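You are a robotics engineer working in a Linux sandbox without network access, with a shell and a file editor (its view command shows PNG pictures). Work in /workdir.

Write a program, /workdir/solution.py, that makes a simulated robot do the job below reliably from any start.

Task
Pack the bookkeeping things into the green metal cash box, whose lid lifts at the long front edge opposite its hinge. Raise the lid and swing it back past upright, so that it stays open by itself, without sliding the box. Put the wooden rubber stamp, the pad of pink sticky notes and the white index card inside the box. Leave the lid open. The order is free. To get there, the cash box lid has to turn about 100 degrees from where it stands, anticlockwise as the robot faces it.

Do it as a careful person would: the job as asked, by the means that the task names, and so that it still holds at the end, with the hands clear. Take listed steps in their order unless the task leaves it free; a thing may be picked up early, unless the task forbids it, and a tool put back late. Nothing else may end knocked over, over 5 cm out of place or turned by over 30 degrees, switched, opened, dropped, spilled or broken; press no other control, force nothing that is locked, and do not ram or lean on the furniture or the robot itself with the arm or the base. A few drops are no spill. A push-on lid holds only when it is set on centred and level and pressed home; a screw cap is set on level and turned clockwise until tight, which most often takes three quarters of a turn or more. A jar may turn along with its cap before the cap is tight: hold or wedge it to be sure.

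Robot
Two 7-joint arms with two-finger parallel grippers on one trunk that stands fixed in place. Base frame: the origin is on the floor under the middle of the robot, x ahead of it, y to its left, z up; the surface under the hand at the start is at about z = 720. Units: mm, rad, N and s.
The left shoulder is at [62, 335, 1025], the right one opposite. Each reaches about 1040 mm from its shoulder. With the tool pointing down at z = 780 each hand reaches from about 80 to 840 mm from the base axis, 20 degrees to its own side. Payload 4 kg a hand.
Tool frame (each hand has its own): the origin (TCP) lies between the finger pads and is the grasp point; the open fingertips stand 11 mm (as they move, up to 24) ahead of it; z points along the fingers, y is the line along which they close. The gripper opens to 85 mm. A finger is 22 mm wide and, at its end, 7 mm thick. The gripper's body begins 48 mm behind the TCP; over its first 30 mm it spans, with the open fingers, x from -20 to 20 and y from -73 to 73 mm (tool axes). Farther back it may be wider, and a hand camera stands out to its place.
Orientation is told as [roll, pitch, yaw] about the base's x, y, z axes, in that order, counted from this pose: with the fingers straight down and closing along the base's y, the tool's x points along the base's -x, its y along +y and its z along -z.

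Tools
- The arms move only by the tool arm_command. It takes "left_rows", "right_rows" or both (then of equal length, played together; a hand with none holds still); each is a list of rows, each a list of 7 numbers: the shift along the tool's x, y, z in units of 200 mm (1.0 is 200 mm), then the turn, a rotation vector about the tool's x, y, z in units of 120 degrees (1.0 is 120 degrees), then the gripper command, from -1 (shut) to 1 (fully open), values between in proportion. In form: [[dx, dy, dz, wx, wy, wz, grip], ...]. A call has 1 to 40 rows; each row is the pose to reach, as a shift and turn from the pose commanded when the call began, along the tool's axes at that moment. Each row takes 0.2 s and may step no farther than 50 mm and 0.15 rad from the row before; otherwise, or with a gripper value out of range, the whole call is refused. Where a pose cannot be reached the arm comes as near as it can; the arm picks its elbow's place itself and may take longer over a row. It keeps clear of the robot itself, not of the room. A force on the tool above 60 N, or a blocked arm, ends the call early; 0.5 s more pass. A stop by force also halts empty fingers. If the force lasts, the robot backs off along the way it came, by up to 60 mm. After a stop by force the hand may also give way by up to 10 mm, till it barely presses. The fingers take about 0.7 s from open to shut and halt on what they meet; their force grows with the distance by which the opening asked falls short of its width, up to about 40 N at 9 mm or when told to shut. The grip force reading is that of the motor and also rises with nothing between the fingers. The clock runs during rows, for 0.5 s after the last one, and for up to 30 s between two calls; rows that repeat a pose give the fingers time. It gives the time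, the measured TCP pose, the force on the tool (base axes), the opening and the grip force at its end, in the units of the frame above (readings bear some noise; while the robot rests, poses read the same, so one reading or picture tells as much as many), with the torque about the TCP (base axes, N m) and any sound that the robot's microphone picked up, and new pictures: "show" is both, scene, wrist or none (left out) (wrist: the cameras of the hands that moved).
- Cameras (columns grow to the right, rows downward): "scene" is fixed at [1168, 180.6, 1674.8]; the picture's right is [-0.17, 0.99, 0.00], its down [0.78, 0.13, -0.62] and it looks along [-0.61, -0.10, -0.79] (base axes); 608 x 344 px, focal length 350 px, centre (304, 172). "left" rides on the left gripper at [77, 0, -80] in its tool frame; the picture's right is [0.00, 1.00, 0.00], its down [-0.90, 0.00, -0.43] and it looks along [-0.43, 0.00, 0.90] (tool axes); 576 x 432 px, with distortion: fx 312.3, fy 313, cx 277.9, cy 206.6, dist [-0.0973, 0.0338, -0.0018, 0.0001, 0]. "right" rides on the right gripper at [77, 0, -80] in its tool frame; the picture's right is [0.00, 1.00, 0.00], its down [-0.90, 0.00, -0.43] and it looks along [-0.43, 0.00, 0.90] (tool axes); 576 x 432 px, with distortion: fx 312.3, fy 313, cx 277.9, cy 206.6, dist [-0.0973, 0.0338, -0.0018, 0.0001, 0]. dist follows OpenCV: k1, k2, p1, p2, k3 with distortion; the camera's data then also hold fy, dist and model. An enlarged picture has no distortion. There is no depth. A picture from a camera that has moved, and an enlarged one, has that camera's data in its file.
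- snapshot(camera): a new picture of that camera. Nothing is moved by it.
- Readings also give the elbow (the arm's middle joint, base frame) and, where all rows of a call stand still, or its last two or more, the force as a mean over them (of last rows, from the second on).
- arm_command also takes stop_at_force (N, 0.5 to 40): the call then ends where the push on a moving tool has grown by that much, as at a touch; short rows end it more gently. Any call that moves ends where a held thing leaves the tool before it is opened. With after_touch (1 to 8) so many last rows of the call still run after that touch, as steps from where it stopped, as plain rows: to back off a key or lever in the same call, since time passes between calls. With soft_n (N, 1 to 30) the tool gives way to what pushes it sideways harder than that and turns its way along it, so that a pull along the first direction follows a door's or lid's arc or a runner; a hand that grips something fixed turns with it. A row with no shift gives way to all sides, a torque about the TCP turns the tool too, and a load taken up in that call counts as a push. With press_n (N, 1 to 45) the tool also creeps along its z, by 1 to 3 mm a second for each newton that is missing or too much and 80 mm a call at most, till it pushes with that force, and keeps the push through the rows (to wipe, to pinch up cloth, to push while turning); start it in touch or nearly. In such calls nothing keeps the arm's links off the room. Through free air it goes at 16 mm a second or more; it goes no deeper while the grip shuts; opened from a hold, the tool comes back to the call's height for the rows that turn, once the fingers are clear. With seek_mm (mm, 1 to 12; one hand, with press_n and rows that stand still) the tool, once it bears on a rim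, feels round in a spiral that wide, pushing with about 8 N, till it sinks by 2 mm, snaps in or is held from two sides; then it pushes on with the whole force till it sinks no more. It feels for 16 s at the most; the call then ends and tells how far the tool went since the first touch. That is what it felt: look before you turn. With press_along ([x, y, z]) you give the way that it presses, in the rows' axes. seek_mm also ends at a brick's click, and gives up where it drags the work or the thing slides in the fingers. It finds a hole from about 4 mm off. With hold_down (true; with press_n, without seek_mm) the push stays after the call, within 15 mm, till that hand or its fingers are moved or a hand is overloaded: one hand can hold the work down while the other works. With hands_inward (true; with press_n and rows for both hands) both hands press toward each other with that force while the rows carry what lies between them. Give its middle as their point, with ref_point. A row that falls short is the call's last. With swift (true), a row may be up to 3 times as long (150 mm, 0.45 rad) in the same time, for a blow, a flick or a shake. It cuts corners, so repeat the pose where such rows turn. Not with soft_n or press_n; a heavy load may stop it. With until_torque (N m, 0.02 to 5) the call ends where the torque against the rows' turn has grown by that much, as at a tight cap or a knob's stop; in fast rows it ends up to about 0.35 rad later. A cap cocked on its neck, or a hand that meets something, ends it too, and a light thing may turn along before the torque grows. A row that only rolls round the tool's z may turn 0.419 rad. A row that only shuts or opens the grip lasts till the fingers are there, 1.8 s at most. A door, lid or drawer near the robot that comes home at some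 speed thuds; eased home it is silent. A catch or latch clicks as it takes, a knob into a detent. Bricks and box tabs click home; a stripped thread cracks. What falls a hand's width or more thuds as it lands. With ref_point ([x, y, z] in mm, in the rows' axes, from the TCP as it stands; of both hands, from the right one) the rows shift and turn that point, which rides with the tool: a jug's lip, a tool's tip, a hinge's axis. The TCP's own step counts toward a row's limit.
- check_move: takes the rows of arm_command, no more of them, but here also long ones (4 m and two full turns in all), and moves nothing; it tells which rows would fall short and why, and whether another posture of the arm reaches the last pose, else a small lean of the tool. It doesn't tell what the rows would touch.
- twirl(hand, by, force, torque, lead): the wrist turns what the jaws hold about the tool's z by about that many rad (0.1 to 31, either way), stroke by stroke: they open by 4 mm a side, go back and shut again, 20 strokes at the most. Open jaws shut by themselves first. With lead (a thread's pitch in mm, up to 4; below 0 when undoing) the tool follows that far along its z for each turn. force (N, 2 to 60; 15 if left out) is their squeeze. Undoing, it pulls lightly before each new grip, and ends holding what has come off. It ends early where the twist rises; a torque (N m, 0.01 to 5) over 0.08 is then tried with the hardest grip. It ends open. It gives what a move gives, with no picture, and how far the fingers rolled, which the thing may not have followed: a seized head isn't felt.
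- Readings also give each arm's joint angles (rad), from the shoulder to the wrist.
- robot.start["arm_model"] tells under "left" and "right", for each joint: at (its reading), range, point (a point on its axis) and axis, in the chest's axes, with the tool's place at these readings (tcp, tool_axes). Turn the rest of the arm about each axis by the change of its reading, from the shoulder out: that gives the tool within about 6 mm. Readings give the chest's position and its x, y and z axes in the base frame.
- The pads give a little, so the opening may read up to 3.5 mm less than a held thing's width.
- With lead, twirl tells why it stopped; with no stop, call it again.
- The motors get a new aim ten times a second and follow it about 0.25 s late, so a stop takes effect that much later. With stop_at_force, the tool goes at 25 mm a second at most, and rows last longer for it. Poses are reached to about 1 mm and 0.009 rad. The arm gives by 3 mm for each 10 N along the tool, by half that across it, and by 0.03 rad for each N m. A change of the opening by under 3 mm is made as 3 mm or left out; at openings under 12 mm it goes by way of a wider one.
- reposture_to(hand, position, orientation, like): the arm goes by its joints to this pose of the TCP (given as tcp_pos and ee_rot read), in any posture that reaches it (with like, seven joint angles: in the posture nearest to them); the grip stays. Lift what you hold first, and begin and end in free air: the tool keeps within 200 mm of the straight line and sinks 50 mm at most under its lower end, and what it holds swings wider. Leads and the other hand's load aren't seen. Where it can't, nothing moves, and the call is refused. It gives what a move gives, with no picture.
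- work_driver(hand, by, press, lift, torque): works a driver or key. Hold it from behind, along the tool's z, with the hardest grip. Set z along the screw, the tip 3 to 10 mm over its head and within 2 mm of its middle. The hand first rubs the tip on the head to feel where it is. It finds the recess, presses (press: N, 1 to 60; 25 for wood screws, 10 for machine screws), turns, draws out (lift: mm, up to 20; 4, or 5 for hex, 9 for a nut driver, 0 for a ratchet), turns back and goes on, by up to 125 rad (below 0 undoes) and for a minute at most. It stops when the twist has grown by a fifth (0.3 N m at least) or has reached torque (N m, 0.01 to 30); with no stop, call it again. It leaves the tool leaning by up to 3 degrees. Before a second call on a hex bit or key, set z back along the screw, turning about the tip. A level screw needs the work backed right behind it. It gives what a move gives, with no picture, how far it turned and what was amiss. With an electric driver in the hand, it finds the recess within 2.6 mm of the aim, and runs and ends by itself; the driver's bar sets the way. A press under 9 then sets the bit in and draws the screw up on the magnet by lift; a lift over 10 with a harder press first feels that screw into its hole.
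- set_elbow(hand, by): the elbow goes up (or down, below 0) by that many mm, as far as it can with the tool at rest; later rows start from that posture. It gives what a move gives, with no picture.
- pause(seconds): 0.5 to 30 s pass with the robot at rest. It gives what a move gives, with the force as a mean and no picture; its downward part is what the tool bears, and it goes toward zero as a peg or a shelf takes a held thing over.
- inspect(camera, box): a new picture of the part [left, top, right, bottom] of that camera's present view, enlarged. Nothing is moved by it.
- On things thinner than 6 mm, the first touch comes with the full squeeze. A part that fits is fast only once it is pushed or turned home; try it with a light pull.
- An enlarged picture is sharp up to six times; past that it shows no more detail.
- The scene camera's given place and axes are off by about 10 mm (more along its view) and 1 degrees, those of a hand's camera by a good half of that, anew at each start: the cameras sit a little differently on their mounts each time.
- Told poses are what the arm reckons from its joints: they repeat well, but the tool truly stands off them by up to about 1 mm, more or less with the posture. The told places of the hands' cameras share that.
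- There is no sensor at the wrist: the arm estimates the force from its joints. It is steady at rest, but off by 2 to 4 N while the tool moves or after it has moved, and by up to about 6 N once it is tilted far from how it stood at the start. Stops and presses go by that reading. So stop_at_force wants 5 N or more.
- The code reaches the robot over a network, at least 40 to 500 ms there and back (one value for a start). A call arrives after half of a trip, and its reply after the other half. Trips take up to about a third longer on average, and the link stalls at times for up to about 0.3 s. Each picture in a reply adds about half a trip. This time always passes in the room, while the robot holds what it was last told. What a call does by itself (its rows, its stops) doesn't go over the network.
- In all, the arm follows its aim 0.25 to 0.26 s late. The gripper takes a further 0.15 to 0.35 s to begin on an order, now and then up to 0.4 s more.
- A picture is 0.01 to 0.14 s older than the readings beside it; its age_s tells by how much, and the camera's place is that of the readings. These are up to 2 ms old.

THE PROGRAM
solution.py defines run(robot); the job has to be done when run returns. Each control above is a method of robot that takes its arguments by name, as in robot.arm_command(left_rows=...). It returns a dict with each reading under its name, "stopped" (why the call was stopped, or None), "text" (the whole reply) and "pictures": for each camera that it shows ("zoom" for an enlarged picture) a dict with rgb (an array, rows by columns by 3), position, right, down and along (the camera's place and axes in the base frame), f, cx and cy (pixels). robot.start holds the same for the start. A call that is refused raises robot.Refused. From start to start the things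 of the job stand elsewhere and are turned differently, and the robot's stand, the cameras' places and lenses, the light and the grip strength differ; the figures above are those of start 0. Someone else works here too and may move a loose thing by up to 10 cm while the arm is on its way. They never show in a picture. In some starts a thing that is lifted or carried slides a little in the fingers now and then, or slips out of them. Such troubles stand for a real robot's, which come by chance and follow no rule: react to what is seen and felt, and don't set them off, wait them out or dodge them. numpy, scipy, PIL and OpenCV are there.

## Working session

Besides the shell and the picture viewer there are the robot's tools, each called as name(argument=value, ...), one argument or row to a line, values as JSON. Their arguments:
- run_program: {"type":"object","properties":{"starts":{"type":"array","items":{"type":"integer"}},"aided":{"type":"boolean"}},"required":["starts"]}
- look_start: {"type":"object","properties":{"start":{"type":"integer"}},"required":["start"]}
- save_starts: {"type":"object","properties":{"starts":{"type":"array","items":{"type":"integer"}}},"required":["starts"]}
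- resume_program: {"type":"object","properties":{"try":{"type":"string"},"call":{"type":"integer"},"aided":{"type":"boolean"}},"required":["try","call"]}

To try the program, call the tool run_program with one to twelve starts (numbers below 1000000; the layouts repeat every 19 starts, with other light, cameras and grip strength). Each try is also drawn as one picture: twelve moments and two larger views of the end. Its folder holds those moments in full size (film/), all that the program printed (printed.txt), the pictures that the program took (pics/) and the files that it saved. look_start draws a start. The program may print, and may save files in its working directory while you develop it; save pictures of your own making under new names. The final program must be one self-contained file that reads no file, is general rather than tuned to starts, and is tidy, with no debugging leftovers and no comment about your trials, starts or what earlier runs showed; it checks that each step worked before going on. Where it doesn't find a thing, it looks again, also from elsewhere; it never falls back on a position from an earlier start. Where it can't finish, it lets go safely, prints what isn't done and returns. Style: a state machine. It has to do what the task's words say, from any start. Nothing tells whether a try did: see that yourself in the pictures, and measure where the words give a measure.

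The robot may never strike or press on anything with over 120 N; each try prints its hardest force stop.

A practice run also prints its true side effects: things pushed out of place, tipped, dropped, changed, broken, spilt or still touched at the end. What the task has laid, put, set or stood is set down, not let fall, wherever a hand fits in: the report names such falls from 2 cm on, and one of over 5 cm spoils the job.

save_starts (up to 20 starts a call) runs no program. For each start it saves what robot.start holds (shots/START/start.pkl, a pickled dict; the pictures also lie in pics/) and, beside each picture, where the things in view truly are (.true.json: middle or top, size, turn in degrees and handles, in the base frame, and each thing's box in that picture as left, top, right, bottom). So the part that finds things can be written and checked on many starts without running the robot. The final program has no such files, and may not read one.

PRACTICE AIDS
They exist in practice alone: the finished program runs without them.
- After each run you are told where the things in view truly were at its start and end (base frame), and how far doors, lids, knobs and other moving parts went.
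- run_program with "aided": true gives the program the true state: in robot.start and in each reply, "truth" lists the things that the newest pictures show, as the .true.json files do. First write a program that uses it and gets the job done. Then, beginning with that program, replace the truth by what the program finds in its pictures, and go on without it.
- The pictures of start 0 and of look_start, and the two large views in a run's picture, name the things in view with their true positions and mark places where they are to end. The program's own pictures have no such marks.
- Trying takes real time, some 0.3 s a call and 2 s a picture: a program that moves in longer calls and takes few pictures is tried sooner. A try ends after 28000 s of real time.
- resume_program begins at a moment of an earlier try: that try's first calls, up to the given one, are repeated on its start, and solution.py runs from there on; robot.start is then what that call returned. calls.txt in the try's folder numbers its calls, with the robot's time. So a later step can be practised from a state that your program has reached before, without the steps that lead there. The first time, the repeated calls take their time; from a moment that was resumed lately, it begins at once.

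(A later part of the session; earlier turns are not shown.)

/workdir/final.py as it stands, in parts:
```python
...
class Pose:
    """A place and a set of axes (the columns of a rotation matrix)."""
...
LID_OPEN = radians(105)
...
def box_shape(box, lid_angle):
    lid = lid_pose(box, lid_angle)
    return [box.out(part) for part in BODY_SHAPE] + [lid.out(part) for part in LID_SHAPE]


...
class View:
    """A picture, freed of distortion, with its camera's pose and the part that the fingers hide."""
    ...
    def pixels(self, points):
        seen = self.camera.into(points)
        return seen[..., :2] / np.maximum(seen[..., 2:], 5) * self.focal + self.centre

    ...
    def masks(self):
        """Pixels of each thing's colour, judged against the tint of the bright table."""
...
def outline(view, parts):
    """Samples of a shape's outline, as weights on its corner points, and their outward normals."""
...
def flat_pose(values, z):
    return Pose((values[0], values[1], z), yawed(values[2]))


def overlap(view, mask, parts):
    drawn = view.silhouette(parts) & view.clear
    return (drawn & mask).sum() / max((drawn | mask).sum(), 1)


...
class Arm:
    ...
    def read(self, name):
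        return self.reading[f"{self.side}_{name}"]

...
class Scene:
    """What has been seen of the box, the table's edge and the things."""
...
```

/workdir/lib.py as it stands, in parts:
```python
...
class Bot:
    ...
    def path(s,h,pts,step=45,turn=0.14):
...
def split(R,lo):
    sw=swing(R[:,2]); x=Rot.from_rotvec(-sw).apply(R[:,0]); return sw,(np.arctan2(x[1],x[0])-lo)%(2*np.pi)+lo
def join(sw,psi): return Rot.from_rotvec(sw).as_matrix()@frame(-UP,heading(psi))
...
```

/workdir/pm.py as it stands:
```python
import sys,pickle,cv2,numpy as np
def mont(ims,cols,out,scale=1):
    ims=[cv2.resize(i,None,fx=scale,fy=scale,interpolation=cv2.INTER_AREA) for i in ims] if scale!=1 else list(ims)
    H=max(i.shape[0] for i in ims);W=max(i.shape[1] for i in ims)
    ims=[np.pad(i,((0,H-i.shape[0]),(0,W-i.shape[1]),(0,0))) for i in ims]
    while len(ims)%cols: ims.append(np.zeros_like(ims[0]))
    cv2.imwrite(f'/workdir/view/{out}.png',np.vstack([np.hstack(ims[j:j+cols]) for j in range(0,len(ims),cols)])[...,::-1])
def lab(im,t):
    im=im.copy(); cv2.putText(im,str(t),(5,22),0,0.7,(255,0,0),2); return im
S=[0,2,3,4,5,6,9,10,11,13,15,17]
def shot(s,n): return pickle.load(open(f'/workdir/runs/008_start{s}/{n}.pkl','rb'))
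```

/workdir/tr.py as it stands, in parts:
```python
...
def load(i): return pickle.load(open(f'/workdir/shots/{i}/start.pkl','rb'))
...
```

View /workdir/view/a.png

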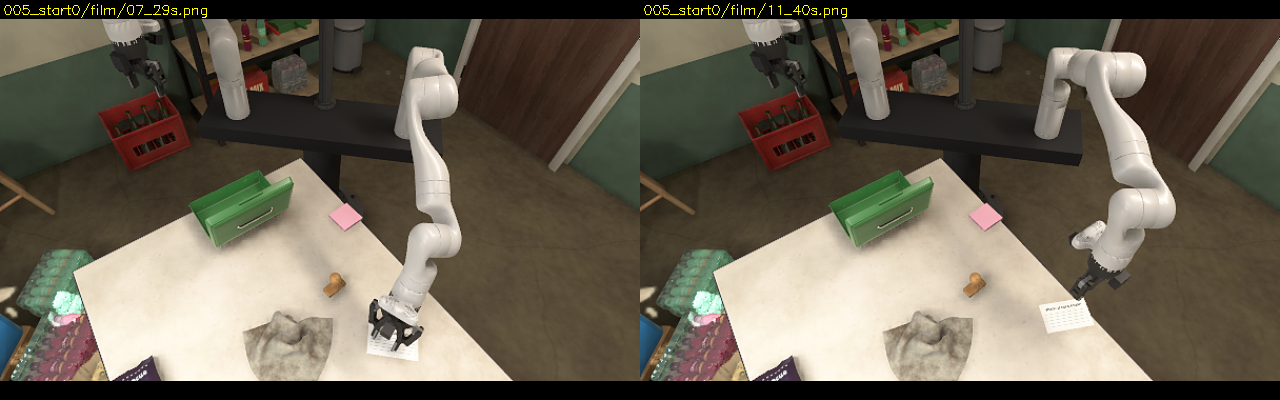

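```bash
cd /workdir && cat > rv.py <<'EOF'
import glob,os,pickle,time,sys
exec(''.join(open(f'/workdir/src/{n}.py').read()+'\n' for n in('p1_base','p2_vision','p3_arm','p4_plans')))
from pm import mont,lab
np.set_printoptions(precision=1,suppress=True,linewidth=220)
def snaps(run,s):
    d=f'/workdir/runs/{run}_start{s}'
    pk=sorted(glob.glob(d+'/v*.pkl'),key=lambda f:int(os.path.basename(f)[1:-4])); pn=sorted((f for f in glob.glob(d+'/pics/*.png') if not os.path.basename(f).startswith('000')),key=lambda f:int(os.path.basename(f).split('_')[0]))
    return {int(os.path.basename(a)[1:-4]):(a,b) for a,b in zip(pk,pn)}
def load_view(run,s,n):
    a,b=snaps(run,s)[n]; d=pickle.load(open(a,'rb')); d['pic']['rgb']=cv2.imread(b)[...,::-1].copy(); cam=b.split('_')[-1][:-4]
    P=d['P']; f=lambda p:None if p is None else Pose(*p)
    sc=Scene(f(P['box']),P['lid'],f(P['edge']),{k:f(v) for k,v in P['things'].items()})
    e=P['mount'].get(cam); v=View(d['pic'],np.zeros(6) if e is None else e,d['w']); v.d=d; v.cam=cam
    return v,sc
def draw(v,parts,im=None,col=(255,0,0)):
    im=v.rgb.copy() if im is None else im
    w,n=outline(v,parts)
    for p in w@v.pixels(np.vstack(parts)): cv2.circle(im,tuple(np.round(p).astype(int).tolist()),1,col,-1)
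    return im
if __name__=='__main__' and sys.argv[0].endswith('rv.py'):
    cols=int(sys.argv[1]); ims=[]
    for a in sys.argv[2:]:
        run,s,ns=a.split(':')
        for n in ns.split(','): ims.append(lab(load_view(run,s,int(n))[0].rgb,f'{s}#{n}'))
    mont(ims,cols,'a',min(1,1800/cols/576))
EOF
python3 rv.py 4 010:0:20,117,120,163,200,211,231,234,236,238,248,36
```

```text
(no output)
```

View /workdir/view/a.png

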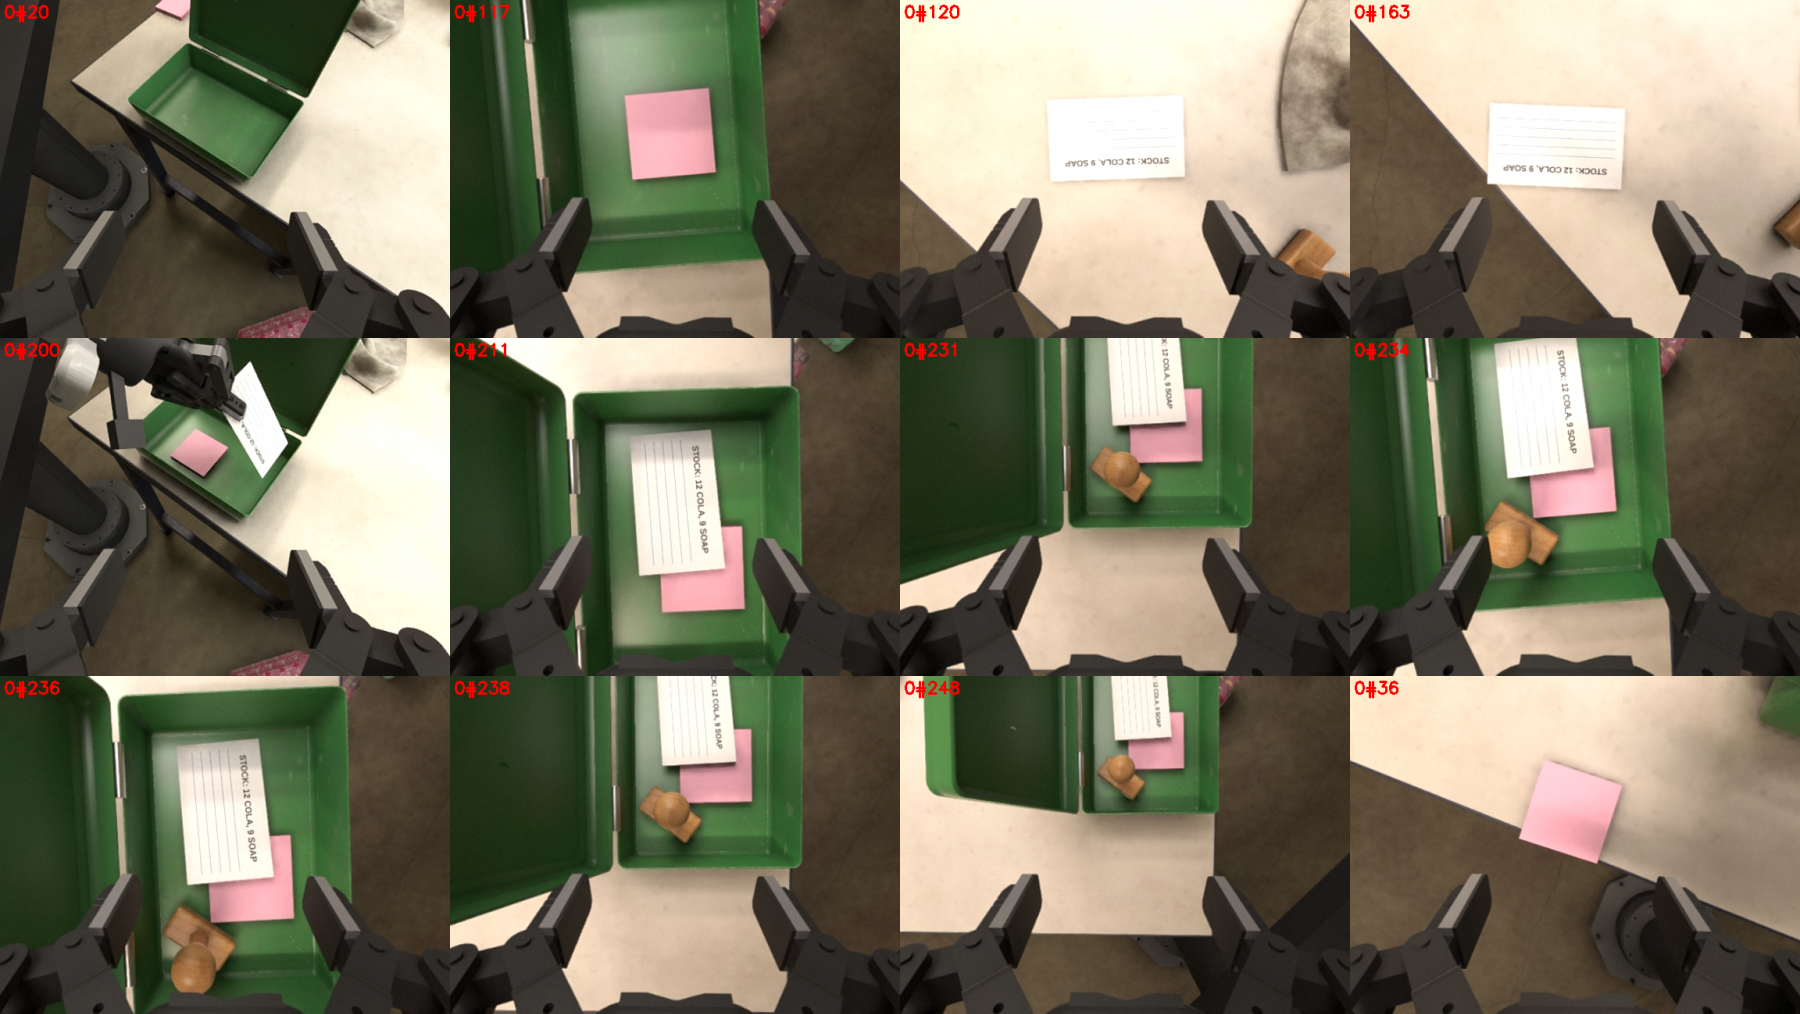

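```bash
cd /workdir && cat > t8.py <<'EOF'
from rv import *
v,sc=load_view('010',0,20)
B=flat_pose([519.8,-187.6,np.pi/4],720)
a=cv2.resize(draw(v,box_shape(B,LID_OPEN))[:260,130:500],None,fx=2.4,fy=2.4)
m=np.dstack([v.masks['green']*255]*3).astype(np.uint8)
v2,sc=load_view('010',0,248); B=flat_pose([527,-179.5,radians(46)],720)
b=cv2.resize(draw(v2,box_shape(B,LID_OPEN))[:260,60:430],None,fx=2.4,fy=2.4)
mont([a,b],2,'a')
print([overlap(v,v.masks['green']&v.clear,box_shape(flat_pose([519.8,-187.6,np.pi/4],720),x)) for x in(0,LID_OPEN)])
EOF
python3 t8.py
cat > solution.py <<'EOF'
def run(robot):
    for rows in ([[0,0,0.5,0,0,0,1]],[[0,0,0.2,0,0,0,1],[-3,0,0.2,0,0,0,1],[-4,0,0.2,0,0,0,1]],[[0,0,0,0,0,.5,1],[0,0,0,0,0,-.5,1],[0,0,0,0,0,-1,1],[0,0,0,0,0,1,1]]):
        r=robot.check_move(left_rows=rows)
        print({k:v for k,v in r.items() if k not in('pictures',)})
EOF
```

```text
[np.float64(0.5496927107563477), np.float64(0.9598861152066704)]
```

View /workdir/view/a.png

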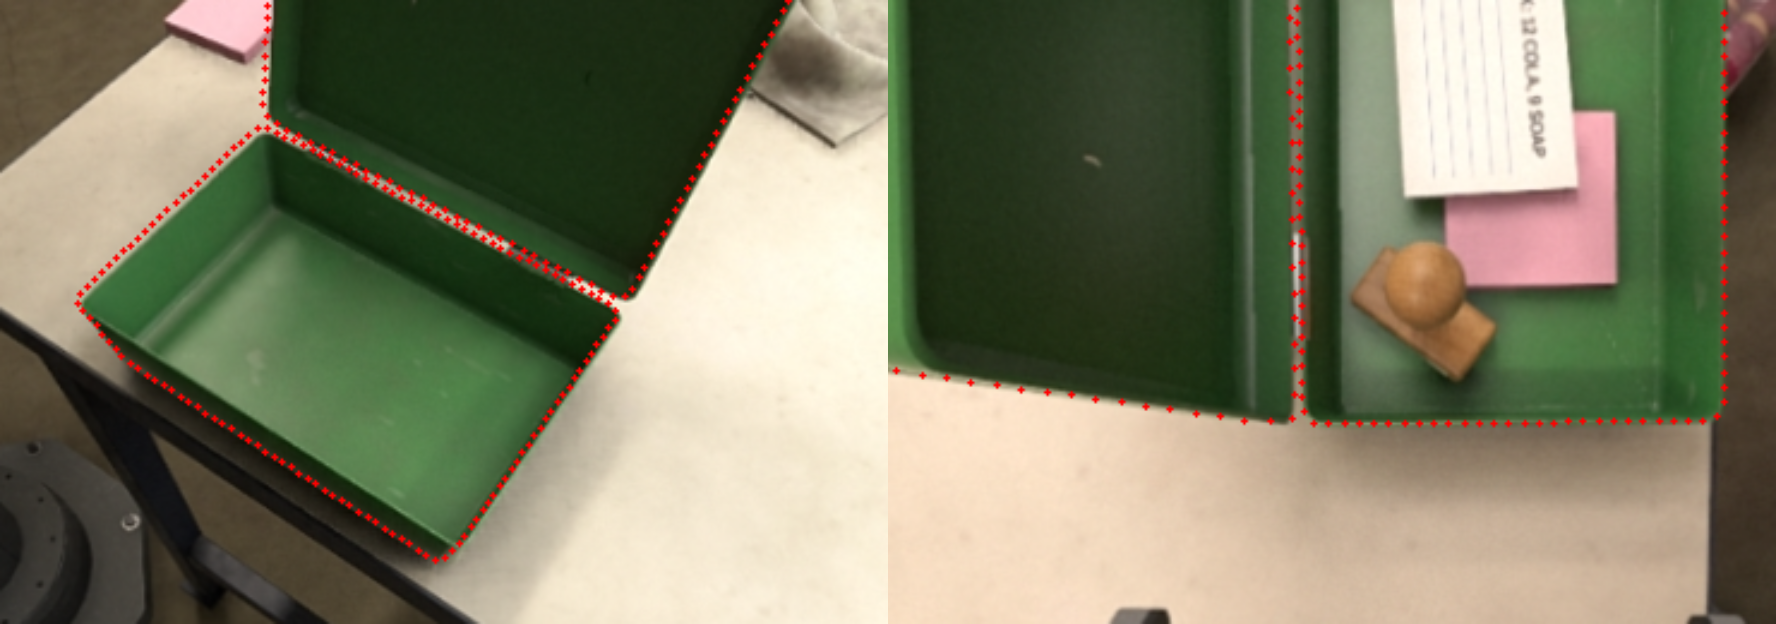

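run_program(
  starts=[0],
  aided=true,
)

```text
start 0: the program ran to its end; ended at 0 s after 3 calls; force stops 0; side effects: none; picture: runs/011_start0/film.png
truly, at the start (base frame, mm): cash box lid middle [518.0, -189.0, 796.0], turned to -0.0 degrees (shut 0.0, open 105.0); rubber stamp middle [726.0, 149.0, 759.0], turned -41.0 degrees; sticky notes middle [483.0, 151.0, 725.0], turned -131.0 degrees; index card middle [846.0, 315.0, 721.0], turned 91.0 degrees; cash box middle [520.0, -187.0, 746.0], turned -45.0 degrees
truly, at the end (base frame, mm): cash box lid middle [518.0, -189.0, 796.0], turned to -0.0 degrees (shut 0.0, open 105.0); rubber stamp middle [726.0, 149.0, 759.0], turned -41.0 degrees; sticky notes middle [483.0, 151.0, 725.0], turned -131.0 degrees; index card middle [846.0, 315.0, 721.0], turned 91.0 degrees; cash box middle [520.0, -187.0, 746.0], turned -45.0 degrees
truly, parts that move: cash box lid turns from 0 (shut) to 105 (open) degrees: -0 at the start, -0 to -0 on the way, -0 at the end
7.0, 746.0], 'size': [250.0, 168.0, 53.0], 'yaw': -45.0, 'tilt': 0, 'foot_top_z': [720.0, 773.0]}]}
{'stopped': None, 'text': 'left hand would fall short: row 2, 3 (row 2: joint 6 at its end (1 is at the shoulder); short by 306.0 mm and 0.0 rad; no clear posture reaches the last pose from here)', 'left hand would fall short': 'row 2, 3 (row 2: joint 6 at its end (1 is at the shoulder); short by 306.0 mm and 0.0 rad; no clear posture reaches the last pose from here)', 'truth': [{'name': 'cash box lid', 'centre': [518.0, -189.0, 796.0], 'handles': [[458.0, -249.0, 780.0]], 'moves': 'turns', 'axis': [-0.71, 0.71, 0.0], 'pivot': [581.0, -127.0, 774.0], 'now': -0.0, 'shut_open': [0.0, 105.0]}, {'name': 'rubber stamp',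 'centre': [726.0, 149.0, 759.0], 'size': [62.0, 32.0, 78.0], 'yaw': -41.0, 'tilt': 0, 'foot_top_z': [720.0, 798.0], 'handles': [[726.0, 149.0, 781.0]]}, {'name': 'sticky notes', 'centre': [483.0, 151.0, 725.0], 'size': [76.0, 76.0, 10.0], 'yaw': -131.0, 'tilt': 0, 'foot_top_z': [720.0, 730.0]}, {'name': 'index card', 'centre': [846.0, 315.0, 721.0], 'size': [127.0, 76.0, 2.0], 'yaw': 91.0, 'tilt': 0, 'foot_top_z': [720.0, 722.0]}, {'name': 'cash box', 'centre': [520.0, -187.0, 746.0], 'size': [250.0, 168.0, 53.0], 'yaw': -45.0, 'tilt': 0, 'foot_top_z': [720.0, 773.0]}]}
{'stopped': None, 'text': 'left hand would fall short: row 4 (row 4: joint 6, 7 at its end (1 is at the shoulder); short by 1.0 mm and 0.663 rad; another posture of the arm reaches the last pose)', 'left hand would fall short': 'row 4 (row 4: joint 6, 7 at its end (1 is at the shoulder); short by 1.0 mm and 0.663 rad; another posture of the arm reaches the last pose)', 'truth': [{'name': 'cash box lid', 'centre': [518.0, -189.0, 796.0], 'handles': [[458.0, -249.0, 780.0]], 'moves': 'turns', 'axis': [-0.71, 0.71, 0.0], 'pivot': [581.0, -127.0, 774.0], 'now': -0.0, 'shut_open': [0.0, 105.0]}, {'name': 'rubber stamp', 'centre': [726.0, 149.0, 759.0], 'size': [62.0, 32.0, 78.0], 'yaw': -41.0, 'tilt': 0, 'foot_top_z': [720.0, 798.0], 'handles': [[726.0, 149.0, 781.0]]}, {'name': 'sticky notes', 'centre': [483.0, 151.0, 725.0], 'size': [76.0, 76.0, 10.0], 'yaw': -131.0, 'tilt': 0, 'foot_top_z': [720.0, 730.0]}, {'name': 'index card', 'centre': [846.0, 315.0, 721.0], 'size': [127.0, 76.0, 2.0], 'yaw': 91.0, 'tilt': 0, 'foot_top_z': [720.0, 722.0]}, {'name': 'cash box', 'centre': [520.0, -187.0, 746.0], 'size': [250.0, 168.0, 53.0], 'yaw': -45.0, 'tilt': 0, 'foot_top_z': [720.0, 773.0]}]}
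```

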